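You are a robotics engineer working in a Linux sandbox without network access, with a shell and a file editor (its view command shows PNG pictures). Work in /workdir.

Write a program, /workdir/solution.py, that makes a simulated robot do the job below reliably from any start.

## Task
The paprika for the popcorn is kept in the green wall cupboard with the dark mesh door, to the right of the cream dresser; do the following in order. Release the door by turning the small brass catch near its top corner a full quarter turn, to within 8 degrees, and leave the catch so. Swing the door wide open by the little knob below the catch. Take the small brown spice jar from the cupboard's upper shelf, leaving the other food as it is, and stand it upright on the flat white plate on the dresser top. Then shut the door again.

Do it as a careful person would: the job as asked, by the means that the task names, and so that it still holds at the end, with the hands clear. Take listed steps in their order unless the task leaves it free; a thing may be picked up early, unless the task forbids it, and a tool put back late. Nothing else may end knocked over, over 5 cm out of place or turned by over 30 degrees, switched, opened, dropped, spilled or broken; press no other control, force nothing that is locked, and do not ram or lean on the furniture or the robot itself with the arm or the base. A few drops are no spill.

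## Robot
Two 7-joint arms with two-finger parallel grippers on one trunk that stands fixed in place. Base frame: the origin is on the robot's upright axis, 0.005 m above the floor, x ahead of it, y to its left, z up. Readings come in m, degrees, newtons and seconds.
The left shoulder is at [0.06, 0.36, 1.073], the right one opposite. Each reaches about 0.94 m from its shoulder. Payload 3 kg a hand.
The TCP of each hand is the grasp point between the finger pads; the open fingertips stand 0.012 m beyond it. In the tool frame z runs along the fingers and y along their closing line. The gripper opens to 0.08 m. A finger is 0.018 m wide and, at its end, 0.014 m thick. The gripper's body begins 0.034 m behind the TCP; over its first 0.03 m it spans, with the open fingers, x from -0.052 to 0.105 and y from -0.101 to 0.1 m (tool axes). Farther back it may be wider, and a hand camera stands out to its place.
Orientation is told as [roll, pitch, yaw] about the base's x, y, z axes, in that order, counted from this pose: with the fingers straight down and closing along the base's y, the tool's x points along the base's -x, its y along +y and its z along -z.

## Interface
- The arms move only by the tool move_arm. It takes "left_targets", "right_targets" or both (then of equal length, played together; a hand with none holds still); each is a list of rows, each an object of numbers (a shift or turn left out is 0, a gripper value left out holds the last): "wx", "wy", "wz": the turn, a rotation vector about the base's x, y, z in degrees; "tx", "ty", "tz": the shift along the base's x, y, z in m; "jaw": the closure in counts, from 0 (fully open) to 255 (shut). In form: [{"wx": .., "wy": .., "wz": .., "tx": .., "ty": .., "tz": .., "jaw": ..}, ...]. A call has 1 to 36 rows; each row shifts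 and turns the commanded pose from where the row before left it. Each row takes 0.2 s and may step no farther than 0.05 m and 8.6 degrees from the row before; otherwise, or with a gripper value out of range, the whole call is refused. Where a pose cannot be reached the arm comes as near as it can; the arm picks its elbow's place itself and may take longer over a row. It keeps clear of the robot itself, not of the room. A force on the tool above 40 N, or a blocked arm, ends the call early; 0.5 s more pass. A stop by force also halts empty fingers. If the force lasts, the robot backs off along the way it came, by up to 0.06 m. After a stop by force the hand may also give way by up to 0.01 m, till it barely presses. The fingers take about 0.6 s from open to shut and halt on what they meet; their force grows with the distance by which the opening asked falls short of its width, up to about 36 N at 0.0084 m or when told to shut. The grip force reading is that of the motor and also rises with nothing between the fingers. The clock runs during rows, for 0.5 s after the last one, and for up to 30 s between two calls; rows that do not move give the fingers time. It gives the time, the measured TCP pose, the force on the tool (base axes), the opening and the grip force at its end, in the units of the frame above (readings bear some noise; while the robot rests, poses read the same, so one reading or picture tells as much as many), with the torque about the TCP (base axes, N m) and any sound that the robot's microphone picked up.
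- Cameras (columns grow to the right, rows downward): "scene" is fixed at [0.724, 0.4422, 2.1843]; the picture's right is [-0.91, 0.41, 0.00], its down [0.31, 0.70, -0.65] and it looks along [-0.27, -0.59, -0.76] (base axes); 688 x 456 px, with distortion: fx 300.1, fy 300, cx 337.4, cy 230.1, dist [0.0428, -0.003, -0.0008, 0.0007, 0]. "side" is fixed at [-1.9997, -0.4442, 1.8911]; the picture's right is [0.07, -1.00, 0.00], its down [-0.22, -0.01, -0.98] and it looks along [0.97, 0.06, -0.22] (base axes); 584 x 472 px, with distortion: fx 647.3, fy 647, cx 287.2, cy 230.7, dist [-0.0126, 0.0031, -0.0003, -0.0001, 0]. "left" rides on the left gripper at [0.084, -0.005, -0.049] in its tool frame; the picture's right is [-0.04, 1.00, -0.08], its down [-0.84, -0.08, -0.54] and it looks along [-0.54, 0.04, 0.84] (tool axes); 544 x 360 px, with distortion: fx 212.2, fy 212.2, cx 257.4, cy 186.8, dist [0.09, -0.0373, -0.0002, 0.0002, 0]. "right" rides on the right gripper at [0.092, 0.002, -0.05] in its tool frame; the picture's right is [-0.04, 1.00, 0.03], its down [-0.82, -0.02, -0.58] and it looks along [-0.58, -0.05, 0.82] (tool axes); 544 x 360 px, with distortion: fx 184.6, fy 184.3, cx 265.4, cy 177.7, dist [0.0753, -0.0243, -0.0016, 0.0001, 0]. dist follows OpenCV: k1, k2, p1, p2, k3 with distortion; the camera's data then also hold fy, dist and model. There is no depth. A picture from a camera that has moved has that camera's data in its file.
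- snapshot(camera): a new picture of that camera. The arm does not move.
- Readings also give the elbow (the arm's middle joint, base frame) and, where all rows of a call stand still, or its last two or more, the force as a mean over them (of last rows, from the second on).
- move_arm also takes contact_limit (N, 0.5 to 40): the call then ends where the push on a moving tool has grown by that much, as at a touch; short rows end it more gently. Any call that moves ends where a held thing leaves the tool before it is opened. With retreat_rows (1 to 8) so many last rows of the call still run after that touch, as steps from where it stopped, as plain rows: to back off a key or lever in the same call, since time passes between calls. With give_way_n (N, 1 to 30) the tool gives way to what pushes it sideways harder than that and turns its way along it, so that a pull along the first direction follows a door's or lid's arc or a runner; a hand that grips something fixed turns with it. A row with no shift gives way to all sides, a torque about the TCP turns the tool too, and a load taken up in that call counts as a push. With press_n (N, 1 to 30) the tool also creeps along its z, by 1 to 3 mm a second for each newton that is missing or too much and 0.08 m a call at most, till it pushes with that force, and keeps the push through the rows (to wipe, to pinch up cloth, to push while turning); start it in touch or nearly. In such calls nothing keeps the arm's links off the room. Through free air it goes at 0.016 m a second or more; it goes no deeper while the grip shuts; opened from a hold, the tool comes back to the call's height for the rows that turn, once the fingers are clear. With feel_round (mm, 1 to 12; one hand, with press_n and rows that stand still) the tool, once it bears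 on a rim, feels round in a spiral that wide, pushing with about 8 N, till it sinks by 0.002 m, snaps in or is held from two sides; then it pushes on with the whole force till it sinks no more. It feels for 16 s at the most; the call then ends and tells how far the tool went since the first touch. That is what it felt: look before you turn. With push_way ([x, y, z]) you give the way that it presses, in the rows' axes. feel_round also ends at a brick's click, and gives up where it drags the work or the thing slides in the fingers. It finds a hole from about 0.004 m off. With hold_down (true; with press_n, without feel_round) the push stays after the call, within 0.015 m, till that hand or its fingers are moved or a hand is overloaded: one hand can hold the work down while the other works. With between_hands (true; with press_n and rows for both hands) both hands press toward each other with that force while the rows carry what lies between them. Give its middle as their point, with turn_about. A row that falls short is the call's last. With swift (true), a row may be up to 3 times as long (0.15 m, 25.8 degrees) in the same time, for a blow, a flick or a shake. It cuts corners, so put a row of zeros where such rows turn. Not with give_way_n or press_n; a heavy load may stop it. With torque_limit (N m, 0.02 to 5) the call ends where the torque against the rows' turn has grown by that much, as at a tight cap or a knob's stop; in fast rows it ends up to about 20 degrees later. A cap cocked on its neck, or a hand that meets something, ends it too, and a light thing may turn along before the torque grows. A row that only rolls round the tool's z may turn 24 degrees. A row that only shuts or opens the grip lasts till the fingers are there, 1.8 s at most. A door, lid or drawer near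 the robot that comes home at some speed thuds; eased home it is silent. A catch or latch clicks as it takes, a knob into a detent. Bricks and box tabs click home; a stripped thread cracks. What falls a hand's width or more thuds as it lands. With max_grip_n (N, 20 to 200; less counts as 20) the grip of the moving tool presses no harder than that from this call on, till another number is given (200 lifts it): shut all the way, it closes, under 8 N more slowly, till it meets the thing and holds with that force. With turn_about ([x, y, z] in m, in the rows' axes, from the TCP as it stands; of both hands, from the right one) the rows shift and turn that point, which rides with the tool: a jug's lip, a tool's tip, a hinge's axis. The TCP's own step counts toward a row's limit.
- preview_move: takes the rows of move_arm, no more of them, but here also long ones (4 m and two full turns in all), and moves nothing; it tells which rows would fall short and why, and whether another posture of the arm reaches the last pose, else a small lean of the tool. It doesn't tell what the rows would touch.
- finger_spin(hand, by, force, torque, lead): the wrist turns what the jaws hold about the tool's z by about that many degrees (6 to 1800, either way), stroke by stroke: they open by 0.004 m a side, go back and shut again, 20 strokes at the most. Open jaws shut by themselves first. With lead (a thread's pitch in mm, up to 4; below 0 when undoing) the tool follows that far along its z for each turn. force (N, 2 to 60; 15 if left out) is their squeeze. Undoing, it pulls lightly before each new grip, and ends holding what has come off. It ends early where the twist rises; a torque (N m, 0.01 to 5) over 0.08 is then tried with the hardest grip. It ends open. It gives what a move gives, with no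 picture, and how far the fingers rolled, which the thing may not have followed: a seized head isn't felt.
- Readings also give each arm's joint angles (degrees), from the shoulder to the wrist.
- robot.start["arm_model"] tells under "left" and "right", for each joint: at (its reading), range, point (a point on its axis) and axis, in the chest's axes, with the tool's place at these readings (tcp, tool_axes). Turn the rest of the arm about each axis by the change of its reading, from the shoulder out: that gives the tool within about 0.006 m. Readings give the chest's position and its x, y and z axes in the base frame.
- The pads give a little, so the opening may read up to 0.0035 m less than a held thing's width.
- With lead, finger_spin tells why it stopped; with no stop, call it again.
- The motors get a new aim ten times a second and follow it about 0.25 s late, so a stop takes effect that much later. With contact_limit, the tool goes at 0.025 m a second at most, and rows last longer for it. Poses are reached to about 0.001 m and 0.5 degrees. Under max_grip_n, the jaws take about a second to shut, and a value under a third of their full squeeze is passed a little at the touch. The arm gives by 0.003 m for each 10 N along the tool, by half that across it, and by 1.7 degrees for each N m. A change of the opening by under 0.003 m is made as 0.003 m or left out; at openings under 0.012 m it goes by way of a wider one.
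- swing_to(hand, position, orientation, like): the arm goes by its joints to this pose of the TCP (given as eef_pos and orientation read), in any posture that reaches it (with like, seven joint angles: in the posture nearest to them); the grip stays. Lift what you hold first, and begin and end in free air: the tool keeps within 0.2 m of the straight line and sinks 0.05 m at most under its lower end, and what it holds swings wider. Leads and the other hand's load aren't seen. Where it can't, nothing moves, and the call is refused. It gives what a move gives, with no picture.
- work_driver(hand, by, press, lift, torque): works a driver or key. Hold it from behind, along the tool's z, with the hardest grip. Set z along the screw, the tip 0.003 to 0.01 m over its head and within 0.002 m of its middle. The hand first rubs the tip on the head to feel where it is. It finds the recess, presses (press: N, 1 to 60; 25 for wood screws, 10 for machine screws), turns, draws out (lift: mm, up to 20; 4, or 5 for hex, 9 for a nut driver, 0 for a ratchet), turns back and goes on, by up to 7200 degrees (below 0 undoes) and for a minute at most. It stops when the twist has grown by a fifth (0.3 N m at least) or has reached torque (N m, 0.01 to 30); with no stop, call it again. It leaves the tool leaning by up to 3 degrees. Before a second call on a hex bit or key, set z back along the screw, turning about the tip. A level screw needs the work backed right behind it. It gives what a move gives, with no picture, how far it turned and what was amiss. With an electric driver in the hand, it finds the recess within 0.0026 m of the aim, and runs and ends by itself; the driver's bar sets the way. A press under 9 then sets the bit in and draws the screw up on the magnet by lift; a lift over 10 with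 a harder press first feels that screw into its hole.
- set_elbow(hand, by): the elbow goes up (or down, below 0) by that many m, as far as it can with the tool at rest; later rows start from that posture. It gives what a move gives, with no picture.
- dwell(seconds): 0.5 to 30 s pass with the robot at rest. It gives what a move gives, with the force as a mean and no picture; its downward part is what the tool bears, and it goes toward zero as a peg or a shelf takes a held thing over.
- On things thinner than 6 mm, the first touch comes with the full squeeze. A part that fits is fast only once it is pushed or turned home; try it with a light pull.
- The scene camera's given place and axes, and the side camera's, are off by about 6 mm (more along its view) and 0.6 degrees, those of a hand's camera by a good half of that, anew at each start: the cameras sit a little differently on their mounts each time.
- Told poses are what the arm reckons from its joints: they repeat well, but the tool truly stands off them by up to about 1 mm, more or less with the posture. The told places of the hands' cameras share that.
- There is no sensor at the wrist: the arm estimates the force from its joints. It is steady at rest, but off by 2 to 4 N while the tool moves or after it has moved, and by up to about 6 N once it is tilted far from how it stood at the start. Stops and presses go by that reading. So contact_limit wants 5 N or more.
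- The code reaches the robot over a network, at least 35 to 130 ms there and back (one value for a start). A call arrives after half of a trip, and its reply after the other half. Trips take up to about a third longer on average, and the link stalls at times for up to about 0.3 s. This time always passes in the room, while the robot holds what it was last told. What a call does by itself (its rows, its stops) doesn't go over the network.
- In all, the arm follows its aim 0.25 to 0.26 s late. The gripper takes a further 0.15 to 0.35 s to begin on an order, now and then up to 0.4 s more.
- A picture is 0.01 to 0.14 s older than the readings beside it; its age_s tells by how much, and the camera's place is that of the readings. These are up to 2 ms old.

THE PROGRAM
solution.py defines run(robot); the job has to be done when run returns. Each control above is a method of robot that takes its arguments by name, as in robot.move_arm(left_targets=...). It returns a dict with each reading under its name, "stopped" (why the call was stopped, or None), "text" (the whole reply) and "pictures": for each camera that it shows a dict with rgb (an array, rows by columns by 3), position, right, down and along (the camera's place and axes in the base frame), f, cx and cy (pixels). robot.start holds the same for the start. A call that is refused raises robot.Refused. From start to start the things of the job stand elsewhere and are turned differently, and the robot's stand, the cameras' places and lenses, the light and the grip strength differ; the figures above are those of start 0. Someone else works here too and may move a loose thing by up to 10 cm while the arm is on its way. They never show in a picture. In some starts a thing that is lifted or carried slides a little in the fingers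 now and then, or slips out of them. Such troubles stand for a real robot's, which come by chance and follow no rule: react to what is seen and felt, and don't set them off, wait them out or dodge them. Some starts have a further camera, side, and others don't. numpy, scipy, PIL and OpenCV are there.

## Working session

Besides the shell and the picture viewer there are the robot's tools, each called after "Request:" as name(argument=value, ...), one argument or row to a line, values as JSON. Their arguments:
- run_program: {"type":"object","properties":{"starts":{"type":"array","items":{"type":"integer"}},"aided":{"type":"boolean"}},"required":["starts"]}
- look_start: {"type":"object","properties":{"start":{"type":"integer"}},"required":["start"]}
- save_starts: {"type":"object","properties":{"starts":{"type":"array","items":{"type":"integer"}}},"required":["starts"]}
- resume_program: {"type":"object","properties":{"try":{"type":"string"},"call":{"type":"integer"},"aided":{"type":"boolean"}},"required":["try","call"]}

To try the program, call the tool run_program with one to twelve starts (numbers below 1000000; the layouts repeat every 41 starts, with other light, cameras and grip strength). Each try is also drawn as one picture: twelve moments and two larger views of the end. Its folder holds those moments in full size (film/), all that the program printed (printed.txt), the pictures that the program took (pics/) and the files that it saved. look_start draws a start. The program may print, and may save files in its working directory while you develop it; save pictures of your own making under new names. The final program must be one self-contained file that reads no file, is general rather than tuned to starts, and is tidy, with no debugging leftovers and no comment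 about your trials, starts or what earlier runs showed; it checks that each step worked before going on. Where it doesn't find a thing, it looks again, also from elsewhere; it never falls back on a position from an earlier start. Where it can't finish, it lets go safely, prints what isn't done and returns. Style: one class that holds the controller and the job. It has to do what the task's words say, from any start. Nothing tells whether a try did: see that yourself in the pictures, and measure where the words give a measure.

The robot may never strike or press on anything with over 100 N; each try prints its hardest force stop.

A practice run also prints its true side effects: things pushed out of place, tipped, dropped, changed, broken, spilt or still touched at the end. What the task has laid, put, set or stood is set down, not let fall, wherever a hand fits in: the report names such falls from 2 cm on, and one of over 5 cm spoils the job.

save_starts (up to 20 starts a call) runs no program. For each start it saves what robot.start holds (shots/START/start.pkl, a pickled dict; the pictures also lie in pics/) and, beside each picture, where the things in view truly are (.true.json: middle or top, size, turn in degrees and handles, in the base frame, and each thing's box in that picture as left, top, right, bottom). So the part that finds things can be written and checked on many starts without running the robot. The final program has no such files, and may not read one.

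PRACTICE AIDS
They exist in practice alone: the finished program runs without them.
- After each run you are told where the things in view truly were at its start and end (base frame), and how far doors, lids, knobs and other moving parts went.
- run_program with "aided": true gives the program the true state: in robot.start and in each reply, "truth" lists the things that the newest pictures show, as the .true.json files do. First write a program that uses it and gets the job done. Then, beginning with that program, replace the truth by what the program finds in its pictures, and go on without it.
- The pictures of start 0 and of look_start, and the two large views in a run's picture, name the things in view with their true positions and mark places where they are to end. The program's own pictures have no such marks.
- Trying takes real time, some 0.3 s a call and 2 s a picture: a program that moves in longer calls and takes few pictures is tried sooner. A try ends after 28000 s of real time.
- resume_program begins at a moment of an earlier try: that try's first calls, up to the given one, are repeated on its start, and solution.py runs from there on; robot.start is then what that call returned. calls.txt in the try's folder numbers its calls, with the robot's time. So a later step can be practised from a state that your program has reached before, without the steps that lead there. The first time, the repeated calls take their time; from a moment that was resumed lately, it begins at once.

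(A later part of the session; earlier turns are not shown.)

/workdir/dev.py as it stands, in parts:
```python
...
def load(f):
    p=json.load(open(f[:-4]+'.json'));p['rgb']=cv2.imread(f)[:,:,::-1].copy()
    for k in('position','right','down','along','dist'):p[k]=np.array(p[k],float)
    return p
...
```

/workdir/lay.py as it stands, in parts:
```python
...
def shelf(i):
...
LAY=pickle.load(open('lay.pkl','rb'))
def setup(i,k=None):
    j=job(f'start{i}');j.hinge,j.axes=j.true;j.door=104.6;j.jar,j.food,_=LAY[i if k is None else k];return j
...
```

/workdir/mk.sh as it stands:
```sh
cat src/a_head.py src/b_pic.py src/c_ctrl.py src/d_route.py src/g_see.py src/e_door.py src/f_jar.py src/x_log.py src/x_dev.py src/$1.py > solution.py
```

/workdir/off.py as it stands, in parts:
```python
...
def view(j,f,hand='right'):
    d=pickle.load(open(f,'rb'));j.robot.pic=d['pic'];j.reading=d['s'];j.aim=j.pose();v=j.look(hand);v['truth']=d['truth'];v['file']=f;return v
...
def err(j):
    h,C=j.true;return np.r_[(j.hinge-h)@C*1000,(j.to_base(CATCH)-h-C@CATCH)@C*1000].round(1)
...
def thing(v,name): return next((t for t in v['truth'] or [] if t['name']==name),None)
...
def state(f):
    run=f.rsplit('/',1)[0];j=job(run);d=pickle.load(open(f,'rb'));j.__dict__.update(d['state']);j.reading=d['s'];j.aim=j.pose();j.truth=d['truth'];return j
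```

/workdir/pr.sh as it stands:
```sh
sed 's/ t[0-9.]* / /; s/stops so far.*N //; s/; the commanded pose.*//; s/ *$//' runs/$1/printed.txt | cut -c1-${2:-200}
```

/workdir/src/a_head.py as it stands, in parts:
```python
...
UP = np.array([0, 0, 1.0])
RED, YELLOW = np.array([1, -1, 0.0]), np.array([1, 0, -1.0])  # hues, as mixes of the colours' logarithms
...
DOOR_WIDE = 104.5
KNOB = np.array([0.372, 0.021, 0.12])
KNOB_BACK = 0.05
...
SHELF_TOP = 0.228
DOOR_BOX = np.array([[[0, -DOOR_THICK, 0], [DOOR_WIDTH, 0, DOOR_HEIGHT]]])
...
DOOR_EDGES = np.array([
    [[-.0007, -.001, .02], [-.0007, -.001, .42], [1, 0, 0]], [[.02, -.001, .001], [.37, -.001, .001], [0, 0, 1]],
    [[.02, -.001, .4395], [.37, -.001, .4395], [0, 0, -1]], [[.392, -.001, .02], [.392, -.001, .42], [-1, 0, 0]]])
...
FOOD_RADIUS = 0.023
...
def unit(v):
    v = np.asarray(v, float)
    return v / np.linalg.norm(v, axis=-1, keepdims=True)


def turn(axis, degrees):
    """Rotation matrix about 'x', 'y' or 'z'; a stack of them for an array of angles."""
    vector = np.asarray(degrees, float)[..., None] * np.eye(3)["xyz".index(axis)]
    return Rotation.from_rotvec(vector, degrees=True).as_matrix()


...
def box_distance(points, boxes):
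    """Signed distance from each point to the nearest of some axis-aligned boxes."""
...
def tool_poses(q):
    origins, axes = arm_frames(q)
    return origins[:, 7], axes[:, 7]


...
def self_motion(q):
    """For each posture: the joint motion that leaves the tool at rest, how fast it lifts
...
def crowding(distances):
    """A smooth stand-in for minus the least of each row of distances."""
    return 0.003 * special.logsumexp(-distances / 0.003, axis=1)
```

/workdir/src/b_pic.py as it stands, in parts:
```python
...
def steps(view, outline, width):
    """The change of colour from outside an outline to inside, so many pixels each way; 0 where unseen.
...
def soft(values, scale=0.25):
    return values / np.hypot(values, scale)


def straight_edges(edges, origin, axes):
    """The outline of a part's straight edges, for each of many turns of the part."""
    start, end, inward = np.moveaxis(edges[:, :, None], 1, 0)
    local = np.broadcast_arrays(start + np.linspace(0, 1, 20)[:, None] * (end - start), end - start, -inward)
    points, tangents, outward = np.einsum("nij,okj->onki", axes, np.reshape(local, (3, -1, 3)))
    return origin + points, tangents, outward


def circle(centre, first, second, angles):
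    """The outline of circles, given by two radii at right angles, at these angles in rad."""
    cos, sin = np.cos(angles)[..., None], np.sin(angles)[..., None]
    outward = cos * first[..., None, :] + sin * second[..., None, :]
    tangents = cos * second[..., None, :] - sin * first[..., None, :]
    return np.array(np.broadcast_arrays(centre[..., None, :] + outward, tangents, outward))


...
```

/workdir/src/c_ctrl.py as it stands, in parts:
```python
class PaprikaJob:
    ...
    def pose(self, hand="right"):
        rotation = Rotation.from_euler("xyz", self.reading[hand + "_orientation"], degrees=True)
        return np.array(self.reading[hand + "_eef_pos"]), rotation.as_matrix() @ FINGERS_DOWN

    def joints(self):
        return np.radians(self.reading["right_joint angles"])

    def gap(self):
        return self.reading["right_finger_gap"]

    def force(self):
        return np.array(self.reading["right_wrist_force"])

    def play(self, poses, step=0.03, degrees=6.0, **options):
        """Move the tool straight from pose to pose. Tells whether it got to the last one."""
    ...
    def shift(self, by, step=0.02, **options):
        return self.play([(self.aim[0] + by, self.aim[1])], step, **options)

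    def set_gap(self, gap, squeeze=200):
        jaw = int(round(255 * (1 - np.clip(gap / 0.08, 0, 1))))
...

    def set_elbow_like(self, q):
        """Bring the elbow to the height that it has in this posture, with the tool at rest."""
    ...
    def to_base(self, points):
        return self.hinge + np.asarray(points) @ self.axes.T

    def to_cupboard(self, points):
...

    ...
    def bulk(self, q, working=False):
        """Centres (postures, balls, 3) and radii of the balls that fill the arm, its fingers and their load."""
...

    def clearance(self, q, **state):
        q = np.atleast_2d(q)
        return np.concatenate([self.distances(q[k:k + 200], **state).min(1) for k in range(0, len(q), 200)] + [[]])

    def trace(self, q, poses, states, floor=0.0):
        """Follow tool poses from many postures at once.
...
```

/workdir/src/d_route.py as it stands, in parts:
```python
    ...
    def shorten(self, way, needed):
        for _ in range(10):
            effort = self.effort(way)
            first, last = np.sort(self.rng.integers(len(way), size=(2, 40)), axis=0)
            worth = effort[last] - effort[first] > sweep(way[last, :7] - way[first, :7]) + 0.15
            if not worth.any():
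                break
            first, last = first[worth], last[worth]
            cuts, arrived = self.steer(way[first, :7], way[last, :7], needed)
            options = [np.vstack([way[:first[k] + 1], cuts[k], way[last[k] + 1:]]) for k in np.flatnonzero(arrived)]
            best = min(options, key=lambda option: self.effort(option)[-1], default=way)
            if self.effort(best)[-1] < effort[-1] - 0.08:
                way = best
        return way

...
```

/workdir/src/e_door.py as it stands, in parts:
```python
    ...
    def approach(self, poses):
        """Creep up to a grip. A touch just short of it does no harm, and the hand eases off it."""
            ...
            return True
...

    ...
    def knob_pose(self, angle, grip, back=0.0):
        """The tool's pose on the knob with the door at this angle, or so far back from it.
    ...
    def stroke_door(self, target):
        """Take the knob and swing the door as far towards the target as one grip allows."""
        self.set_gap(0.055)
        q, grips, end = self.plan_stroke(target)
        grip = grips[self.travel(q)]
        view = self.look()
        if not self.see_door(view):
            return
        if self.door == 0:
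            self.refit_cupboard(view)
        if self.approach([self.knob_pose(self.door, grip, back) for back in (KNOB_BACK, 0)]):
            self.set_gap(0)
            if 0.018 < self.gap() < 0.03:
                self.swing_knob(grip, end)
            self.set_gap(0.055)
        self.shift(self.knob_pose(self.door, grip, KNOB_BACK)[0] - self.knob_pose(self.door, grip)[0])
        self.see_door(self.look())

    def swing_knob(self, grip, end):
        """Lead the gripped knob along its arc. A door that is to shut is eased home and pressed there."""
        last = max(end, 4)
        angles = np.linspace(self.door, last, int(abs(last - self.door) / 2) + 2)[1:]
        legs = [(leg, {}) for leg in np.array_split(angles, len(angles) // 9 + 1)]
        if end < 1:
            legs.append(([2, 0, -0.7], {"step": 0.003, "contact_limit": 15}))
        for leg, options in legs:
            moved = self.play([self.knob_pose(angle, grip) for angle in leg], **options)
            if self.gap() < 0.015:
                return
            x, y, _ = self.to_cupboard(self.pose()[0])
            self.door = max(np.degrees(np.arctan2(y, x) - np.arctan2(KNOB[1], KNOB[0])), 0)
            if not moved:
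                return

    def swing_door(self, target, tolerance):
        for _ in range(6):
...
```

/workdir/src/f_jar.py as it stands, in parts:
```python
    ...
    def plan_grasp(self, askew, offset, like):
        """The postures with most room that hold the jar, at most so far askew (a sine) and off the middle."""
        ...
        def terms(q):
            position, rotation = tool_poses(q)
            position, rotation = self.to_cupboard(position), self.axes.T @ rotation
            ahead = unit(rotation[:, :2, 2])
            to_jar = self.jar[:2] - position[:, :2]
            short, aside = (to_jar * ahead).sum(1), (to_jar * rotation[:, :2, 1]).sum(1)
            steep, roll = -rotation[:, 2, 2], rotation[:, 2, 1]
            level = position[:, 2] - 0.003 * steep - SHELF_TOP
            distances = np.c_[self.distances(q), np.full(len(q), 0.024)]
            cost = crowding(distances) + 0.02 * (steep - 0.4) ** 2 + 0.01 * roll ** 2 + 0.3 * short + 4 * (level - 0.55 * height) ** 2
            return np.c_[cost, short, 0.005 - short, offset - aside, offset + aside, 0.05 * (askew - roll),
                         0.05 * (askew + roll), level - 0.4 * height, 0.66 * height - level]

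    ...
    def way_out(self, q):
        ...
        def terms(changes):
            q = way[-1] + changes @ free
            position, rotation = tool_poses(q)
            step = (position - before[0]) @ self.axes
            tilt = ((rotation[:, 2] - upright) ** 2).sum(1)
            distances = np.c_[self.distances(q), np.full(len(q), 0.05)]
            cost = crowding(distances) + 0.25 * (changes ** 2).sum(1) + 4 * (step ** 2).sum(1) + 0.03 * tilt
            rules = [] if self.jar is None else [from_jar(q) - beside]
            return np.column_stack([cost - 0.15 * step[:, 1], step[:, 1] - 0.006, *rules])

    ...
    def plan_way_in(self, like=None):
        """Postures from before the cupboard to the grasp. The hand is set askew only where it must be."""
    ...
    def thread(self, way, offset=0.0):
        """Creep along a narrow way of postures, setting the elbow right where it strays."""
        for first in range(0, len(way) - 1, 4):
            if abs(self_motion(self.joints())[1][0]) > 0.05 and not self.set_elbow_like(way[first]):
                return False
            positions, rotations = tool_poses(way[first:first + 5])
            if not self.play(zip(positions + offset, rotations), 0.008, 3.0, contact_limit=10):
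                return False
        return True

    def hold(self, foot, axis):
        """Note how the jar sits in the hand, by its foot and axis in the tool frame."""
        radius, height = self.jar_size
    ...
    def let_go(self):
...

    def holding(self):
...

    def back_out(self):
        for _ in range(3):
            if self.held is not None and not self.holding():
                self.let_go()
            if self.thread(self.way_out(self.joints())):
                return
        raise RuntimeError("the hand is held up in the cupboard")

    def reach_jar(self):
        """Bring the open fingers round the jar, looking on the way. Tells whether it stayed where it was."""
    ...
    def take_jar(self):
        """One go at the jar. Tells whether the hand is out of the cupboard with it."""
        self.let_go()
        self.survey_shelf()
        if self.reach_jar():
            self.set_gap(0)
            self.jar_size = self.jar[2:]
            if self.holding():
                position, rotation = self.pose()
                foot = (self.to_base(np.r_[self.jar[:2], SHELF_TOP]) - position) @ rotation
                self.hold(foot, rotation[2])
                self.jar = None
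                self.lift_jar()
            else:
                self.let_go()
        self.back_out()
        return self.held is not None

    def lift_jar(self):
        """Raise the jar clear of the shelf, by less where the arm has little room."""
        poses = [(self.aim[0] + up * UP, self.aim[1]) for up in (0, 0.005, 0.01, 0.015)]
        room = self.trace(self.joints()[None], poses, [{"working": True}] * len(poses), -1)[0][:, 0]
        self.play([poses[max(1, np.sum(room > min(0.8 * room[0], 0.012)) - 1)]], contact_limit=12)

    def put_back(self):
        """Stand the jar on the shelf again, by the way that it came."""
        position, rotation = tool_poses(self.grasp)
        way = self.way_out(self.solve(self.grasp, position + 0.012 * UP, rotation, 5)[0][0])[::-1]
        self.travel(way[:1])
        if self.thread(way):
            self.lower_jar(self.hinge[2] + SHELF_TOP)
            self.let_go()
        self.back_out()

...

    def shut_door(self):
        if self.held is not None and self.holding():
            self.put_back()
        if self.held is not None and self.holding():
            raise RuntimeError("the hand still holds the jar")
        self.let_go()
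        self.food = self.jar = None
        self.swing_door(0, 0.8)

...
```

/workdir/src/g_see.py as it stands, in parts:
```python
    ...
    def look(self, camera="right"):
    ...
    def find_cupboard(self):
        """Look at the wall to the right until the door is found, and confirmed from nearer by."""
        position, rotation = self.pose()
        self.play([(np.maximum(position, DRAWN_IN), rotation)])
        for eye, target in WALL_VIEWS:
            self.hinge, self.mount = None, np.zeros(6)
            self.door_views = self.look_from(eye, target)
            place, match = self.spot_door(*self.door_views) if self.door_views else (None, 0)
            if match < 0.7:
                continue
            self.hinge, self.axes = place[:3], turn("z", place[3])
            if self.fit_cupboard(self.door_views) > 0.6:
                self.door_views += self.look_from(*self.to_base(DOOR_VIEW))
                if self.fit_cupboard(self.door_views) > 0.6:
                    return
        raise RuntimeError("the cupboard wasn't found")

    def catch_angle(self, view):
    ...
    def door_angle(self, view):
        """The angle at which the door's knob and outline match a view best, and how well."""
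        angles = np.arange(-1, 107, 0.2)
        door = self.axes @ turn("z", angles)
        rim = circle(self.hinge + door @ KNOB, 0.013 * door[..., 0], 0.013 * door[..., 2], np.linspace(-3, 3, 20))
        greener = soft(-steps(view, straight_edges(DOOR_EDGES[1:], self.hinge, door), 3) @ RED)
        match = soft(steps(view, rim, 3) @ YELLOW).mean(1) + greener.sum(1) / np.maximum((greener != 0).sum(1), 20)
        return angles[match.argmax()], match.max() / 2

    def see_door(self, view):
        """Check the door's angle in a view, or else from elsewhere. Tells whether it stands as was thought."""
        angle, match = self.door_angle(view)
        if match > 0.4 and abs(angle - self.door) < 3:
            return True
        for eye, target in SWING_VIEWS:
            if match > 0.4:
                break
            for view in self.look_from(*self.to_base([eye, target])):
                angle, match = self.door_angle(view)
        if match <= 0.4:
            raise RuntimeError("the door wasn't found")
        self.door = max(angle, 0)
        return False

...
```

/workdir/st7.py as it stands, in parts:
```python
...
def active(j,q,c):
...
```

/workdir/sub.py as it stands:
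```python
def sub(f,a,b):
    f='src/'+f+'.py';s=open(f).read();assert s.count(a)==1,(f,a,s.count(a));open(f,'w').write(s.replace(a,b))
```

View /workdir/v/a.png

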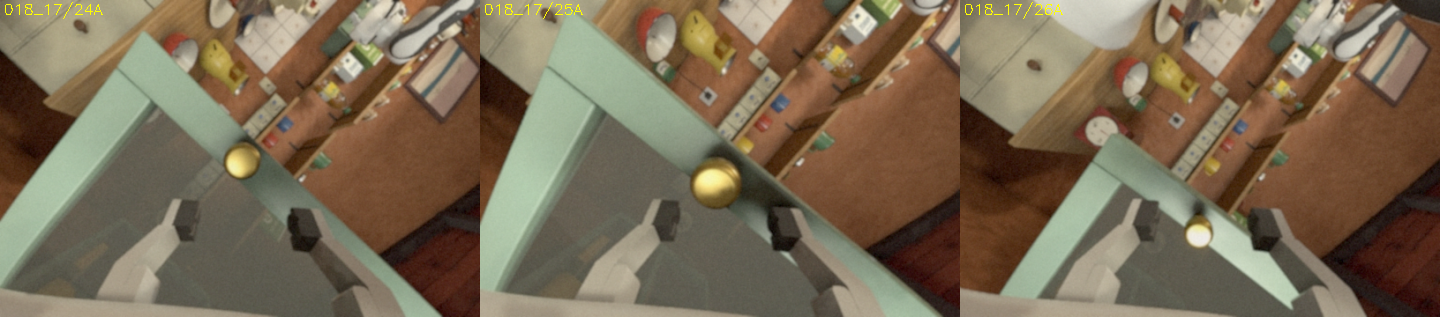

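```bash
cd /workdir && export OMP_NUM_THREADS=1 OPENBLAS_NUM_THREADS=1; cat > q6.py <<'E'
from off import *
np.set_printoptions(precision=2,suppress=True,linewidth=200)
def da(self,view,w=3):
    angles,shifts=np.mgrid[-1:107:0.3,-0.006:0.0061:0.001].reshape(2,-1)
    door = self.axes @ turn("z", angles);hinge=self.hinge+shifts[:,None]*door[...,0]
    rim = circle(hinge + door @ KNOB, 0.013 * door[..., 0], 0.013 * door[..., 2], np.linspace(-3, 3, 20))
    greener = soft(-steps(view, straight_edges(DOOR_EDGES[1:], hinge[:,None], door), w) @ RED)
    match = soft(steps(view, rim, w) @ YELLOW).mean(1) + greener.sum(1) / np.maximum((greener != 0).sum(1), 20)
    k=match.argmax();return angles[k],shifts[k]*1000,match[k]/2
for r in sorted(glob.glob('runs/01[78]_start*')):
    out=[]
    for f in sorted(glob.glob(r+'/snap*A.pkl'))[:6]:
        j=state(f);v=view(j,f);t=thing(v,'meat safe door');t0=time.time();a=da(j,v);out.append(f"{t['now'] if t else -9:.0f}:{a[0]:.1f} {a[1]:.0f} {a[2]:.2f}")
    print(r[-3:],err(j)[:2],' | '.join(out),round(time.time()-t0,2))
E
python q6.py
```

```text
t42 [1.  0.7] 0:-0.4 -2 0.68 | 104:105.5 2 0.75 | 104:104.0 -1 0.88 | -0:-0.4 -2 0.75 0.27
rt5 [ 0.3 -1.1] 0:-0.1 -1 0.81 | 105:103.1 1 0.66 | 105:105.2 0 0.89 | 0:-0.4 -1 0.79 0.23
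rt8 [0.3 1.1] 0:-0.7 -4 0.77 | 104:104.6 -3 0.92 | 104:105.2 -2 0.92 | -0:0.5 0 0.79 0.23
t10 [0.4 0.6] 0:0.8 0 0.63 | 105:104.0 -1 0.92 | 105:104.3 -1 0.94 | -0:-0.1 1 0.79 0.24
t11 [ 1.9 -2.2] 0:0.2 1 0.76 | 105:104.3 3 0.93 | 105:104.3 2 0.93 | 0:-0.4 0 0.79 0.24
t12 [0.7 0.5] 0:-0.4 -2 0.80 | 105:103.4 1 0.70 | 105:104.0 -2 0.92 | -0:-0.7 -3 0.79 0.25
t14 [0.5 1. ] 0:0.2 -3 0.68 | 104:104.9 0 0.92 | 104:104.0 -1 0.87 | -0:-0.1 -2 0.72 0.28
t15 [0.1 2.7] 0:-0.7 1 0.79 | 104:104.6 -4 0.94 | 104:104.3 -4 0.93 | -0:-0.1 -1 0.80 0.23
t16 [ 0.4 -1.9] 0:0.8 2 0.80 | 105:104.3 0 0.94 | 105:104.3 0 0.91 | -0:-0.7 -3 0.77 0.23
t17 [0.5 3.3] 0:-0.4 -1 0.79 | 104:103.7 -2 0.77 | 105:105.5 -5 0.88 | 104:105.5 -4 0.74 | 104:104.3 0 0.53 | -0:-0.1 -3 0.77 0.26
t18 [0.2 1.7] 0:-0.4 -3 0.77 | 104:104.6 -2 0.86 | 104:105.5 1 0.69 | -0:-0.7 -3 0.79 0.28
```

```bash
cd /workdir && for r in runs/01[4578]_start*; do echo "${r#runs/} $(sh pr.sh ${r#runs/} 400 | grep -E 'move_ \[[0-9]+,15\]' | head -1 | sed 's/ p\[.*\] F/ F/; s/ T\[[^]]*\]//; s/hardest.*N//' | cut -c1-110)"; done; sh pr.sh 018_start11 200 | sed -n 28,42p | sed 's/ q\[[^]]*\]//; s/ T\[[^]]*\]//'
```

```text
014_start0 
014_start2 
015_start1 
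015_start13 
015_start19 
015_start3 
015_start4 
015_start6 
015_start7 
015_start9 
017_start42   123 move_ [12,15] F[-4.3,4.2,-6.4] g0.0254 [90.0, -0.0] heard: click stopped in row 12 (right hand): the for
017_start5   129 move_ [12,15] F[-7.4,10.2,-0.5] g0.0257 [90.0, -0.0] heard: click
017_start8   124 move_ [12,15] F[-0.3,-1.7,0.8] g0.0255 [90.0, 0.0] heard: click stopped in row 10 (right hand): the forc
018_start10   256 move_ [12,15] F[3.2,-1.5,-4.1] g0.0255 [90.0, 0.0] heard: click stopped in row 10 (right hand): the forc
018_start11   112 move_ [12,15] F[-5.9,1.4,4.0] g0.0255 [90.0, -0.0] heard: click stopped in row 12 (right hand): the forc
018_start12   125 move_ [12,15] F[-0.9,2.2,-0.4] g0.0255 [90.0, -0.0] heard: click stopped in row 12 (right hand): the for
018_start14   130 move_ [12,15] F[1,-4.6,5.5] g0.0256 [90.0, 0.0] heard: click stopped in row 10 (right hand): the force o
018_start15   134 move_ [12,15] F[-0.4,-1,1.3] g0.0256 [90.0, 0.0] heard: click stopped in row 11 (right hand): the force 
018_start16   103 move_ [12,15] F[-1.4,11.4,0.8] g0.0255 [90.0, -0.0] heard: click
018_start17   132 move_ [12,15] F[3,-0.9,0.8] g0.0257 [90.0, -0.0] heard: click  stops so far: 3 stopped in row 11 (right 
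018_start18   118 move_ [12,15] F[1.6,5.4,-1.1] g0.0255 [90.0, -0.0] heard: click stopped in row 12 (right hand): the forc
  23 move_ [13] p[0.6918,-0.5921,1.4093] F[-0.1,0.9,3.1] g0.0549 [90.0, 0.0]
  24 set_e [-0.05395317907216701] p[0.6921,-0.5917,1.4094] F[0.5,0.9,2.9] g0.0549 [90.0, 0.0]
  25 move_ [5] p[0.6775,-0.6848,1.3502] F[0,1.1,2.8] g0.0549 [90.0, 0.0]
door_angle [-0.    0.75] 0.0
fit_cupboard 0.94 [ 0.3261 -0.778   1.2069] [-0.6047 -0.2489 -0.8566 -2.4579  0.5629  3.7283]
  27 move_ [6,12] p[0.6946,-0.7249,1.3271] F[0.4,0.5,3.1] g0.0549 [90.0, 0.0]
  28 move_ [3,200] p[0.6942,-0.7252,1.3268] F[0.1,1,3.3] g0.0255 [90.0, 0.0]
  29 move_ [9] p[0.661,-0.6145,1.3272] F[0.8,-0.4,3.6] g0.0255 [90.0, 17.8]
  30 move_ [9] p[0.5955,-0.5193,1.3273] F[2.7,2,5.4] g0.0255 [90.0, 35.6]
  31 move_ [9] p[0.5037,-0.4488,1.3277] F[3,5.7,8.2] g0.0255 [90.0, 53.5]
  32 move_ [9] p[0.396,-0.4102,1.3272] F[1.2,6.4,8.7] g0.0255 [90.0, 71.1]
  33 move_ [9] p[0.2811,-0.406,1.3269] F[-0.4,5.8,6.6] g0.0255 [90.0, 88.8]
  34 move_ [8] p[0.1821,-0.4319,1.3269] F[-1.2,6.2,3.3] g0.0255 [90.0, 104.6]
  35 move_ [3,200] p[0.182,-0.4319,1.3269] F[0.9,-0.2,1.0] g0.0546 [90.0, 104.7]
  36 move_ [3] p[0.1356,-0.4526,1.3303] F[0.2,-0.8,0.4] g0.0546 [90.0, 104.7]
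```

```bash
cd /workdir && cat > p1.py <<'E'
from sub import sub
# door angle with a little sideways play
sub('g_see','''        """The angle at which the door's knob and outline match a view best, and how well."""
        angles = np.arange(-1, 107, 0.2)
        door = self.axes @ turn("z", angles)
        rim = circle(self.hinge + door @ KNOB, 0.013 * door[..., 0], 0.013 * door[..., 2], np.linspace(-3, 3, 20))
        greener = soft(-steps(view, straight_edges(DOOR_EDGES[1:], self.hinge, door), 3) @ RED)
''','''        """The angle at which the door's knob and outline match a view best, and how well.

        The hinge may lie a little off its fitted place.
        """
        angles, slack = np.mgrid[-1:107:0.3, -0.006:0.0061:0.0015].reshape(2, -1)
        door = self.axes @ turn("z", angles)
        hinge = self.hinge + slack[:, None] * door[..., 0]
        rim = circle(hinge + door @ KNOB, 0.013 * door[..., 0], 0.013 * door[..., 2], np.linspace(-3, 3, 20))
        greener = soft(-steps(view, straight_edges(DOOR_EDGES[1:], hinge[:, None], door), 3) @ RED)
''')
sub('g_see','''    def see_door(self, view):''','''    def see_door(self, view, tolerance=3.0):''')
sub('g_see','''abs(angle - self.door) < 3:''','''abs(angle - self.door) < tolerance:''')
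sub('g_see','''        self.door = max(angle, 0)
''','''        self.door = np.clip(angle, 0, DOOR_WIDE)
''')
sub('g_see','''                    return
        raise RuntimeError("the cupboard wasn't found")''','''                    return
        self.hinge = None
        raise RuntimeError("the cupboard wasn't found")''')
sub('e_door','''        if self.approach([self.knob_pose(self.door, grip, back) for back in (KNOB_BACK, 0)]):
            self.set_gap(0)
            if 0.018 < self.gap() < 0.03:
                self.swing_knob(grip, end)
            self.set_gap(0.055)
        self.shift(self.knob_pose(self.door, grip, KNOB_BACK)[0] - self.knob_pose(self.door, grip)[0])
        self.see_door(self.look())
''','''        led = False
        if self.approach([self.knob_pose(self.door, grip, back) for back in (KNOB_BACK, 0)]):
            self.set_gap(0)
            led = 0.018 < self.gap() < 0.03 and self.swing_knob(grip, end)
            self.set_gap(0.055)
        self.shift(self.knob_pose(self.door, grip, KNOB_BACK)[0] - self.knob_pose(self.door, grip)[0])
        self.see_door(self.look(), 3.0 if led else 0.5)
''')
sub('e_door','''        """Lead the gripped knob along its arc. A door that is to shut is eased home and pressed there."""''','''        """Lead the gripped knob along its arc. Tells whether it stayed in the fingers.

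        A door that is to shut is eased home and pressed there until it clicks.
        """''')
sub('e_door','''[2, 0, -0.7], {"step": 0.003, "contact_limit": 15}''','''[2, 0, -1.5], {"step": 0.003, "contact_limit": 18}''')
sub('e_door','''                return
            x, y, _ = self.to_cupboard(self.pose()[0])
            self.door = max(np.degrees(np.arctan2(y, x) - np.arctan2(KNOB[1], KNOB[0])), 0)
            if not moved:
                return
''','''                return False
            x, y, _ = self.to_cupboard(self.pose()[0])
            angle = np.degrees(np.arctan2(y, x) - np.arctan2(KNOB[1], KNOB[0]))
            self.door = 0.0 if angle < (2.5 if "click" in self.reading["text"] else 0) else angle
            if not moved:
                break
        return True
''')
# threading
sub('f_jar','''        """Creep along a narrow way of postures, setting the elbow right where it strays."""
        for first in range(0, len(way) - 1, 4):
            if abs(self_motion(self.joints())[1][0]) > 0.05 and not self.set_elbow_like(way[first]):
                return False
            positions, rotations = tool_poses(way[first:first + 5])
            if not self.play(zip(positions + offset, rotations), 0.008, 3.0, contact_limit=10):
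                return False
        return True
''','''        """Creep along a narrow way of postures, step by step where it is tight. Tells whether it got through.

        The elbow is set right where it strays, and no step is made that would bring the real posture too near.
        """
        room, first = self.clearance(way), 0
        while first < len(way) - 1:
            end = first + (4 if room[first:first + 4].min() > 0.015 else 2)
            if abs(self_motion(self.joints())[1][0]) > 0.025 and not self.set_elbow_like(way[first]):
                return False
            positions, rotations = tool_poses(way[first + 1:end])
            poses = list(zip(positions + offset, rotations))
            expected = self.trace(self.joints()[None], poses, [{}] * len(poses), -1)[0][-1, 0]
            if expected < min(0.002, room[first:end].min() - 0.002) or not self.play(poses, 0.02, contact_limit=10):
                return False
            first = end - 1
        return True
''')
sub('f_jar','''        for _ in range(3):
            if self.held is not None and not self.holding():''','''        for _ in range(10):
            if self.held is not None and not self.holding():''')
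sub('f_jar','''    def shut_door(self):
''','''    def shut_door(self):
        if self.food is not None:
            self.back_out()
''')
sub('c_ctrl','''    def force(self):
        return np.array(self.reading["right_wrist_force"])

''','')
sub('c_ctrl','''    def clearance(self, q, **state):''','''    def strain(self, q):
        """A cost for joints near their limits, where the arm shifts its elbow by itself."""
        return 0.15 * (np.maximum(0, 0.45 - np.minimum(q - self.low, self.high - q)) ** 2).sum(1)

    def clearance(self, q, **state):''')
sub('f_jar','''            cost = crowding(distances) + 0.02 * (steep - 0.4) ** 2 + 0.01 * roll ** 2 + 0.3 * short + 4 * (level - 0.55 * height) ** 2
''','''            cost = crowding(distances) + self.strain(q) + 0.3 * short
            cost += 0.02 * (steep - 0.4) ** 2 + 0.01 * roll ** 2 + 4 * (level - 0.55 * height) ** 2
''')
sub('f_jar','''            cost = crowding(distances) + 0.25 * (changes ** 2).sum(1) + 4 * (step ** 2).sum(1) + 0.03 * tilt
''','''            cost = crowding(distances) + self.strain(q) + 0.03 * tilt
            cost += 0.25 * (changes ** 2).sum(1) + 4 * (step ** 2).sum(1)
''')
E
python p1.py && sh mk.sh x_t6 && cat > q7.py <<'E'
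from lay import *
for i in map(int,sys.argv[1:]):
    j=setup(i);t=time.time()
    try: w=j.plan_way_in()
    except RuntimeError: print(i,'none',round(time.time()-t));continue
    R=j.axes.T@tool_poses(w[-1])[1][0];m=np.degrees(np.minimum(w-j.low,j.high-w))
    P,r=j.bulk(w);dd=(box_distance(j.to_cupboard(P)@turn('z',j.door),DOOR_BOX)-r).min()
    print(i,len(w),f'clr {j.clearance(w).min():.4f} door {dd:.3f} lim {m.min():.0f} lift {np.abs(self_motion(w)[1]).min():.3f}',np.degrees(w[-1]).round(),'z',R[:,2].round(2),'roll',R[2,1].round(2),round(time.time()-t))
E
export OMP_NUM_THREADS=1 OPENBLAS_NUM_THREADS=1; (python q7.py 0 1 2 3 4 5 6 7 8 9 > /tmp/a & python q7.py 10 11 12 13 14 15 16 17 18 19 > /tmp/b; wait; cat /tmp/a /tmp/b)
```

```text
0 7 clr 0.0277 door 0.030 lim 33 lift 0.030 [-116.  -31.   43.  112.   17.   19. -175.] z [ 0.26 -0.91 -0.32] roll -0.02 1
1 6 clr 0.0241 door 0.024 lim 22 lift 0.054 [  -1.   74. -133.   59.   34.   85. -138.] z [-0.7  -0.67 -0.26] roll -0.02 1
2 7 clr 0.0123 door 0.017 lim 23 lift 0.078 [   6.   64. -122.   66.   13.   96. -123.] z [-0.82 -0.39 -0.42] roll -0.1 2
3 none 3
4 11 clr 0.0278 door 0.031 lim 36 lift 0.037 [ -17.   60. -116.   46.   32.   85. -135.] z [-0.55 -0.71 -0.44] roll -0.02 1
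5 19 clr 0.0229 door 0.038 lim 25 lift 0.080 [   9.   57. -114.   76.   63.   55. -181.] z [ 0.11 -0.89 -0.45] roll -0.02 1
6 10 clr 0.0102 door 0.010 lim 37 lift 0.085 [   5.   49. -108.   78.  -11.   74. -102.] z [-0.77 -0.56 -0.32] roll -0.3 3
7 22 clr 0.0111 door 0.022 lim 18 lift 0.065 [  -6.   74. -133.   69.   81.   71. -155.] z [-0.08 -0.9  -0.43] roll -0.3 4
8 11 clr 0.0228 door 0.023 lim 18 lift 0.054 [  -2.   74. -136.   62.   40.   87. -142.] z [-0.65 -0.68 -0.33] roll -0.02 1
9 none 2
10 22 clr 0.0093 door 0.014 lim 22 lift 0.084 [  -4.   62. -119.   78.   58.   56. -185.] z [-0.13 -0.9  -0.42] roll 0.17 4
11 10 clr 0.0320 door 0.039 lim 25 lift 0.074 [-139.  -44.   66.   93.   -5.   41. -135.] z [-0.2  -0.94 -0.27] roll 0.01 1
12 11 clr 0.0311 door 0.040 lim 55 lift 0.064 [  12.   38.  -97.   72.  -21.   77. -117.] z [-0.71 -0.6  -0.37] roll -0.0 2
13 none 3
14 9 clr 0.0306 door 0.041 lim 42 lift 0.081 [  17.   48. -113.   77.   -5.   76. -125.] z [-0.64 -0.65 -0.41] roll -0.02 1
15 7 clr 0.0137 door 0.018 lim 44 lift 0.043 [  -8.   45.  -91.   50.  -20.  102. -114.] z [-0.89 -0.29 -0.35] roll -0.02 1
16 11 clr 0.0316 door 0.038 lim 36 lift 0.080 [   9.   56. -113.   72.    9.   69. -132.] z [-0.59 -0.73 -0.34] roll -0.02 2
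17 13 clr 0.0154 door 0.020 lim 21 lift 0.038 [  31.   23.  -97.   89.   31.   24. -188.] z [ 0.48 -0.81 -0.34] roll -0.02 1
18 25 clr 0.0124 door 0.038 lim 18 lift 0.062 [ -27.   72. -128.   64.   86.   66. -177.] z [-0.09 -0.91 -0.41] roll -0.02 1
19 11 clr 0.0035 door 0.006 lim 39 lift 0.053 [ -12.   55. -107.   52.    9.   87. -108.] z [-0.75 -0.54 -0.39] roll -0.3 3
```

```bash
cd /workdir && cat > p2.py <<'E'
from sub import sub
sub('f_jar','''    def plan_grasp(self, askew, offset, like):
        """The postures with most room that hold the jar, at most so far askew (a sine) and off the middle."""''','''    def plan_grasp(self, askew, offset, shy, like):
        """The postures with most room that hold the jar: at most so far askew (a sine), aside and short of it."""''')
sub('f_jar','''short, 0.005 - short,''','''short, shy - short,''')
sub('f_jar','''        for askew, offset, enough in ((0.02, 2e-4, 0.012), (0.1, 0.005, 0.009), (0.3, 0.005, 0.007), (0.5, 0.008, 0)):
            for q in self.plan_grasp(askew, offset, like)[:3]:''','''        for *leeway, enough in GRASPS:
            for q in self.plan_grasp(*leeway, like)[:3]:''')
sub('a_head','''JAR_MATCH = 0.5
''','''JAR_MATCH = 0.5
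# Grasps from the best on: how far askew, aside and short of the jar's axis, and the room that is enough.
GRASPS = [(0.02, 2e-4, 0.005, 0.012), (0.1, 0.005, 0.005, 0.009), (0.3, 0.005, 0.005, 0.007),
          (0.15, 0.008, 0.016, 0.005), (0.5, 0.008, 0.008, 0)]
''')
E
python p2.py && sh mk.sh x_t6 && cat > q8.py <<'E'
from lay import *
part=int(sys.argv[1]);rng=np.random.default_rng(1);cases=[(i,i) for i in(2,6,7,10,13,18,19,9)]+[(int(rng.integers(20)),k) for k in(3,9,13,18,19,7,10,6) for _ in range(4)]
for i,k in cases[part::2]:
    out=[]
    for gap in(0.08,None):
        j=setup(i,k);j.reading=dict(j.reading,right_finger_gap=gap or 2*j.jar[2]+.022)
        try: w=j.plan_way_in()
        except RuntimeError: out.append('none');continue
        p,R=tool_poses(w[-1]);R=j.axes.T@R[0];short=(j.jar[:2]-j.to_cupboard(p[0])[:2])@unit(R[:2,2])
        out.append(f'clr {j.clearance(w).min()*1000:.0f} roll {R[2,1]:.2f} short {short*1000:.0f}')
    print(k,i,out)
E
export OMP_NUM_THREADS=1 OPENBLAS_NUM_THREADS=1; (python q8.py 0 > /tmp/a & python q8.py 1 > /tmp/b; wait; cat /tmp/a /tmp/b | sort -n)
```

```text
2 2 ['clr 12 roll -0.10 short 5', 'clr 13 roll -0.02 short 5']
3 10 ['clr 2 roll -0.29 short 0', 'clr 2 roll -0.29 short 0']
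3 15 ['clr 3 roll -0.30 short 0', 'clr 2 roll -0.30 short 0']
3 19 ['none', 'none']
3 9 ['none', 'none']
6 2 ['clr 7 roll -0.30 short 5', 'clr 7 roll -0.30 short 5']
6 2 ['clr 7 roll -0.30 short 5', 'clr 7 roll -0.30 short 5']
6 6 ['clr 10 roll -0.30 short 5', 'clr 10 roll -0.30 short 5']
6 6 ['clr 10 roll -0.30 short 5', 'clr 10 roll -0.30 short 5']
6 9 ['clr 68 roll -0.24 short 0', 'clr 68 roll -0.24 short 0']
7 10 ['clr 10 roll -0.10 short 5', 'clr 10 roll -0.10 short 5']
7 15 ['clr 10 roll -0.10 short 5', 'clr 10 roll -0.10 short 5']
7 16 ['clr 12 roll -0.30 short 5', 'clr 11 roll -0.30 short 5']
7 17 ['clr 11 roll -0.10 short 5', 'clr 11 roll -0.10 short 5']
7 7 ['clr 11 roll -0.30 short 5', 'clr 10 roll -0.30 short 5']
9 0 ['clr 3 roll -0.30 short 0', 'clr 3 roll -0.30 short 0']
9 16 ['clr 1 roll -0.10 short 0', 'clr 1 roll -0.21 short 0']
9 18 ['clr 2 roll -0.26 short -0', 'clr 2 roll -0.26 short -0']
9 2 ['clr 3 roll -0.30 short 0', 'clr 3 roll -0.30 short -0']
9 9 ['none', 'none']
10 10 ['clr 9 roll 0.17 short 0', 'clr 9 roll 0.17 short 0']
10 15 ['clr 9 roll 0.16 short 0', 'clr 9 roll 0.16 short 0']
10 16 ['clr 9 roll 0.17 short 0', 'clr 9 roll 0.16 short 0']
10 6 ['clr 9 roll 0.17 short 0', 'clr 9 roll 0.17 short 0']
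10 9 ['clr 7 roll 0.13 short -0', 'clr 7 roll 0.13 short 0']
13 13 ['none', 'none']
13 17 ['clr 7 roll -0.15 short 16', 'clr 7 roll -0.15 short 16']
13 4 ['clr 4 roll -0.47 short 8', 'clr 2 roll -0.15 short 16']
13 6 ['clr 7 roll -0.15 short 16', 'clr 7 roll -0.15 short 16']
13 8 ['clr 2 roll -0.47 short 8', 'none']
18 16 ['clr 14 roll -0.10 short 5', 'clr 14 roll -0.10 short 5']
18 18 ['clr 12 roll -0.02 short 5', 'clr 12 roll -0.02 short 5']
18 5 ['clr 14 roll -0.10 short 5', 'clr 14 roll -0.10 short 5']
18 5 ['clr 14 roll -0.10 short 5', 'clr 14 roll -0.10 short 5']
18 8 ['clr 13 roll -0.10 short 5', 'clr 13 roll -0.10 short 5']
19 0 ['clr 10 roll -0.30 short 5', 'clr 10 roll -0.10 short 5']
19 1 ['none', 'none']
19 10 ['clr 10 roll -0.15 short 16', 'clr 11 roll -0.15 short 16']
19 12 ['clr 9 roll -0.30 short 5', 'clr 12 roll -0.30 short 5']
19 19 ['clr 11 roll -0.44 short 8', 'clr 11 roll -0.41 short 8']
```

```bash
cd /workdir && cat > p3.py <<'E'
from sub import sub
sub('f_jar','''            ahead = unit(rotation[:, :2, 2])
''','''            ahead = unit(np.cross(UP, rotation[:, :, 1]))[:, :2]
''')
E
python p3.py && sh mk.sh x_t6 && cat > q9.py <<'E'
from st7 import *
for k,i in((3,10),(9,0),(9,2),(10,10),(6,9),(7,7)):
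    j=setup(i,k);w=j.plan_way_in();c=j.clearance(w);print(k,i,(c*1000).round(),active(j,w[c.argmin()],c.min()+.002));R=j.axes.T@tool_poses(w[-1])[1][0];print('  ',R[:,2],np.degrees(w[-1]).round(),j.to_cupboard(tool_poses(w[-1])[0][0]),j.jar)
im=[]
for k in(3,9,10,13,19):
    a=np.dstack([(LAY[k][1]<FOOD_RADIUS)*120]*3).astype(np.uint8).transpose(1,0,2);a=cv2.resize(a,None,fx=3,fy=3,interpolation=0);x,y,r,_=LAY[k][0]
    cv2.circle(a,(int(x*600),int(-y*600)),int(r*600),(0,0,255));a[:,-1]=255;im.append(a)
cv2.imwrite('v/a.png',np.hstack(im))
t=[x for x in pickle.load(open('runs/018_start10/snap06S.pkl','rb'))['truth'] if 'salami' in x['name']];print(t[0],cup(10)[0])
E
export OMP_NUM_THREADS=1 OPENBLAS_NUM_THREADS=1; python q9.py
```

```text
3 10 [53. 53. 53. 52. 51. 49. 40. 39. 39. 38. 36. 32. 33. 33. 33. 33. 34. 32. 18. 12. 11. 11. 12. 12.  7.  3.  2.  3.] [(5, 0.1, -0.03, 0.28), (5, 0.07, -0.03, 0.38)]
   [ 0.338 -0.85  -0.403] [ -22.   69. -125.   68.  108.   68. -185.] [ 0.157 -0.249  0.274] [ 0.153 -0.25   0.021  0.078]
9 0 [56. 56. 55. 55. 54. 53. 52. 49. 46. 43. 38. 34. 33. 33. 33. 33. 31. 26. 20. 17. 15. 14. 15. 13.  8.  4.  3.  3.] [(5, 0.11, -0.02, 0.28), (5, 0.08, -0.03, 0.37)]
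   [ 0.268 -0.869 -0.417] [ -16.   47.  -99.   69.   75.   49. -186.] [ 0.146 -0.245  0.27 ] [ 0.15  -0.244  0.019  0.072]
9 2 [53. 53. 53. 52. 51. 49. 47. 42. 42. 41. 40. 38. 34. 33. 33. 33. 33. 20. 13. 12. 12. 12.  7.  3.  3.] [(5, 0.1, -0.02, 0.28), (5, 0.07, -0.02, 0.38)]
   [ 0.326 -0.85  -0.414] [  -8.   68. -124.   73.  104.   67. -185.] [ 0.155 -0.243  0.271] [ 0.15  -0.244  0.019  0.072]
10 10 [54. 54. 54. 54. 54. 55. 55. 56. 45. 37. 32. 31. 29. 24. 20. 18. 16. 12. 10. 10. 10.  9.] [(5, 0.14, 0.01, 0.38), (7, 0.03, -0.14, 0.31), (7, 0.12, -0.15, 0.31), (7, 0.12, -0.12, 0.27), (7, 0.13, -0.11, 0.27)]
   [-0.126 -0.898 -0.422] [  -4.   62. -119.   78.   59.   56. -185.] [ 0.112 -0.188  0.283] [ 0.115 -0.188  0.022  0.081]
6 9 [63. 61. 60. 58. 56. 51. 40. 25.  6.] [(4, 0.23, 0.04, 0.21), (7, 0.04, -0.01, 0.28), ('F', 0.02, -0.07, 0.27)]
   [-0.765 -0.592 -0.253] [   0.   73. -126.   61.   25.   84. -125.] [ 0.056 -0.109  0.274] [ 0.046 -0.122  0.02   0.074]
7 7 [62. 62. 61. 60. 60. 59. 54. 38. 38. 38. 37. 37. 37. 37. 37. 33. 33. 34. 34. 33. 24. 11.] [(4, 0.21, 0.02, 0.28), (5, 0.13, -0.0, 0.37), (7, 0.03, -0.14, 0.27)]
   [-0.082 -0.898 -0.431] [  -6.   74. -133.   68.   81.   71. -155.] [ 0.112 -0.202  0.274] [ 0.106 -0.206  0.02   0.074]
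{'name': 'dry salami', 'centre': [0.443, -0.918, 1.445], 'size': [0.179, 0.044, 0.044], 'yaw': 176.0, 'tilt': 9, 'foot_top_z': [1.417, 1.472]} [ 0.216 -0.792  1.195]
```

View /workdir/v/a.png

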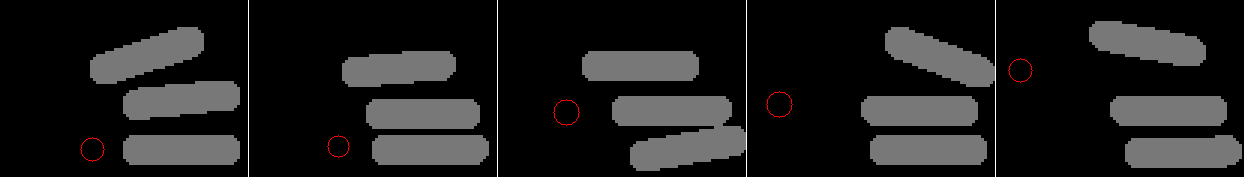

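```bash
cd /workdir && cat > p4.py <<'E'
from sub import sub
sub('a_head','''# Grasps from the best on: how far askew, aside and short of the jar's axis, and the room that is enough.
GRASPS = [(0.02, 2e-4, 0.005, 0.012), (0.1, 0.005, 0.005, 0.009), (0.3, 0.005, 0.005, 0.007),
          (0.15, 0.008, 0.016, 0.005), (0.5, 0.008, 0.008, 0)]
''','''# Kinds of grasp, the best first: how far the hand may be askew (a sine), aside of the jar's axis,
# short of it and up the jar (a share of its height), and how much room round the arm is enough.
GRASPS = [(0.02, 2e-4, 0.005, 0.66, 0.012), (0.1, 0.005, 0.005, 0.66, 0.009), (0.3, 0.005, 0.005, 0.66, 0.007),
          (0.3, 0.008, 0.007, 0.85, 0.006), (0.15, 0.008, 0.016, 0.85, 0.005), (0.5, 0.008, 0.007, 0.85, 0.003),
          (0.35, 0.012, 0.016, 0.85, 0)]
FIRM_GRIP = 0.009                                            # farther short than this, only the fingertips hold
''')
sub('f_jar','''    def plan_grasp(self, askew, offset, shy, like):
        """The postures with most room that hold the jar: at most so far askew (a sine), aside and short of it."""''','''    def plan_grasp(self, askew, offset, shy, high, like):
        """The postures with most room that hold the jar with this leeway, near a given posture if there is one."""''')
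sub('f_jar','''0.66 * height - level''','''high * height - level''')
sub('f_jar','''            if abs(self_motion(self.joints())[1][0]) > 0.025 and not self.set_elbow_like(way[first]):
''','''            if not self.keep_elbow(way[first]):
''')
sub('f_jar','''            first = end - 1
        return True
''','''            first = end - 1
        return self.keep_elbow(way[-1])

    def keep_elbow(self, q):
        """Set the elbow as in this posture, unless it is so near its highest place that its height tells nothing."""
        return abs(self_motion(self.joints())[1][0]) < 0.025 or self.set_elbow_like(q)
''')
sub('f_jar','''        if self.reach_jar():
            self.set_gap(0)
            self.jar_size = self.jar[2:]
            if self.holding():
                position, rotation = self.pose()
                foot = (self.to_base(np.r_[self.jar[:2], SHELF_TOP]) - position) @ rotation
                self.hold(foot, rotation[2])
                self.jar = None
                self.lift_jar()
            else:
                self.let_go()
        self.back_out()
        return self.held is not None
''','''        if self.reach_jar():
            position, rotation = self.pose()
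            foot = (self.to_base(np.r_[self.jar[:2], SHELF_TOP]) - position) @ rotation
            firm = foot @ unit(np.cross(rotation[2], [0, 1, 0])) < FIRM_GRIP
            self.set_gap(0, 200 if firm else 20)
            self.jar_size = self.jar[2:]
            if self.holding() and firm:
                self.hold(foot, rotation[2])
                self.jar = None
                self.lift_jar()
            else:
                self.draw_nearer()
                self.let_go()
        self.back_out()
        return self.held is not None

    def draw_nearer(self):
        """Slide the jar, if the fingertips pinch it, a little towards the front of the shelf."""
        if not self.holding():
            return
        jar, self.jar = self.jar, None
        ways = turn("z", np.linspace(-50, 50, 11))[..., 1]
        poses = [(self.aim[0] + 0.005 * k * ways @ self.axes.T, self.aim[1]) for k in range(1, 7)]
        room = self.trace(np.tile(self.joints(), (len(ways), 1)), poses, [{}] * len(poses), -1)[0]
        best = (room.mean(0) + 0.001 * ways[:, 1]).argmax()
        start = self.aim[0]
        self.shift(0.005 * np.sum(room[:, best] > 0.001) * self.axes @ ways[best], 0.003, contact_limit=10)
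        self.jar = jar + np.r_[(self.aim[0] - start) @ self.axes[:, :2], 0, 0]
''')
sub('f_jar','''for up in (0, 0.005, 0.01, 0.015)]''','''for up in (0, 0.002, 0.005, 0.01, 0.015)]''')
sub('f_jar','''min(0.8 * room[0], 0.012)''','''min(0.7 * room[0], 0.012)''')
E
python p4.py && sh mk.sh x_t6 && sed -i 's/for gap in(0.08,None)/for gap in(0.08,)/; s/@unit(R\[:2,2\])/@unit(np.cross(UP,R[:,1]))[:2]/; s/short {short\*1000:.0f}/short {short*1000:.0f} lvl {(j.to_cupboard(p[0])[2]-SHELF_TOP)\/j.jar[3]:.2f}/; s/for k in(3,9,13,18,19,7,10,6) for _ in range(4)/for k in(3,9,13,19,6) for _ in range(6)/' q8.py
export OMP_NUM_THREADS=1 OPENBLAS_NUM_THREADS=1; (python q8.py 0 > /tmp/a & python q8.py 1 > /tmp/b; wait; cat /tmp/a /tmp/b | sort -n)
```

```text
2 2 ['clr 12 roll -0.10 short 5 lvl 0.53']
3 0 ['clr 4 roll -0.38 short 0 lvl 0.63']
3 10 ['clr 2 roll -0.29 short 0 lvl 0.60']
3 15 ['clr 3 roll -0.30 short 0 lvl 0.60']
3 19 ['none']
3 2 ['clr 2 roll -0.30 short 0 lvl 0.59']
3 9 ['none']
6 15 ['clr 12 roll -0.30 short 5 lvl 0.62']
6 16 ['clr 8 roll -0.30 short 5 lvl 0.59']
6 2 ['clr 7 roll -0.30 short 5 lvl 0.60']
6 6 ['clr 9 roll -0.30 short 5 lvl 0.60']
6 6 ['clr 9 roll -0.30 short 5 lvl 0.60']
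6 6 ['clr 9 roll -0.30 short 5 lvl 0.60']
6 9 ['clr 6 roll -0.15 short 16 lvl 0.62']
7 7 ['clr 11 roll -0.30 short 5 lvl 0.61']
9 16 ['clr 4 roll -0.06 short 16 lvl 0.73']
9 17 ['clr 3 roll -0.30 short 0 lvl 0.60']
9 18 ['clr 2 roll -0.26 short 0 lvl 0.61']
9 4 ['clr 1 roll -0.20 short 16 lvl 0.61']
9 6 ['clr 3 roll -0.30 short 0 lvl 0.59']
9 8 ['none']
9 9 ['none']
10 10 ['clr 9 roll 0.17 short 0 lvl 0.68']
13 10 ['clr 3 roll -0.50 short 7 lvl 0.65']
13 12 ['clr 8 roll -0.15 short 16 lvl 0.60']
13 13 ['none']
13 16 ['clr 6 roll -0.35 short 16 lvl 0.56']
13 5 ['clr 4 roll -0.35 short 16 lvl 0.55']
13 5 ['clr 4 roll -0.35 short 16 lvl 0.55']
13 8 ['clr 3 roll -0.35 short 16 lvl 0.54']
18 18 ['clr 12 roll -0.02 short 5 lvl 0.61']
19 0 ['clr 9 roll -0.30 short 5 lvl 0.65']
19 1 ['none']
19 10 ['clr 10 roll -0.15 short 16 lvl 0.62']
19 15 ['clr 7 roll -0.30 short 5 lvl 0.58']
19 16 ['clr 7 roll -0.30 short 7 lvl 0.58']
19 17 ['clr 8 roll -0.30 short 5 lvl 0.60']
19 19 ['clr 10 roll -0.15 short 16 lvl 0.65']
```

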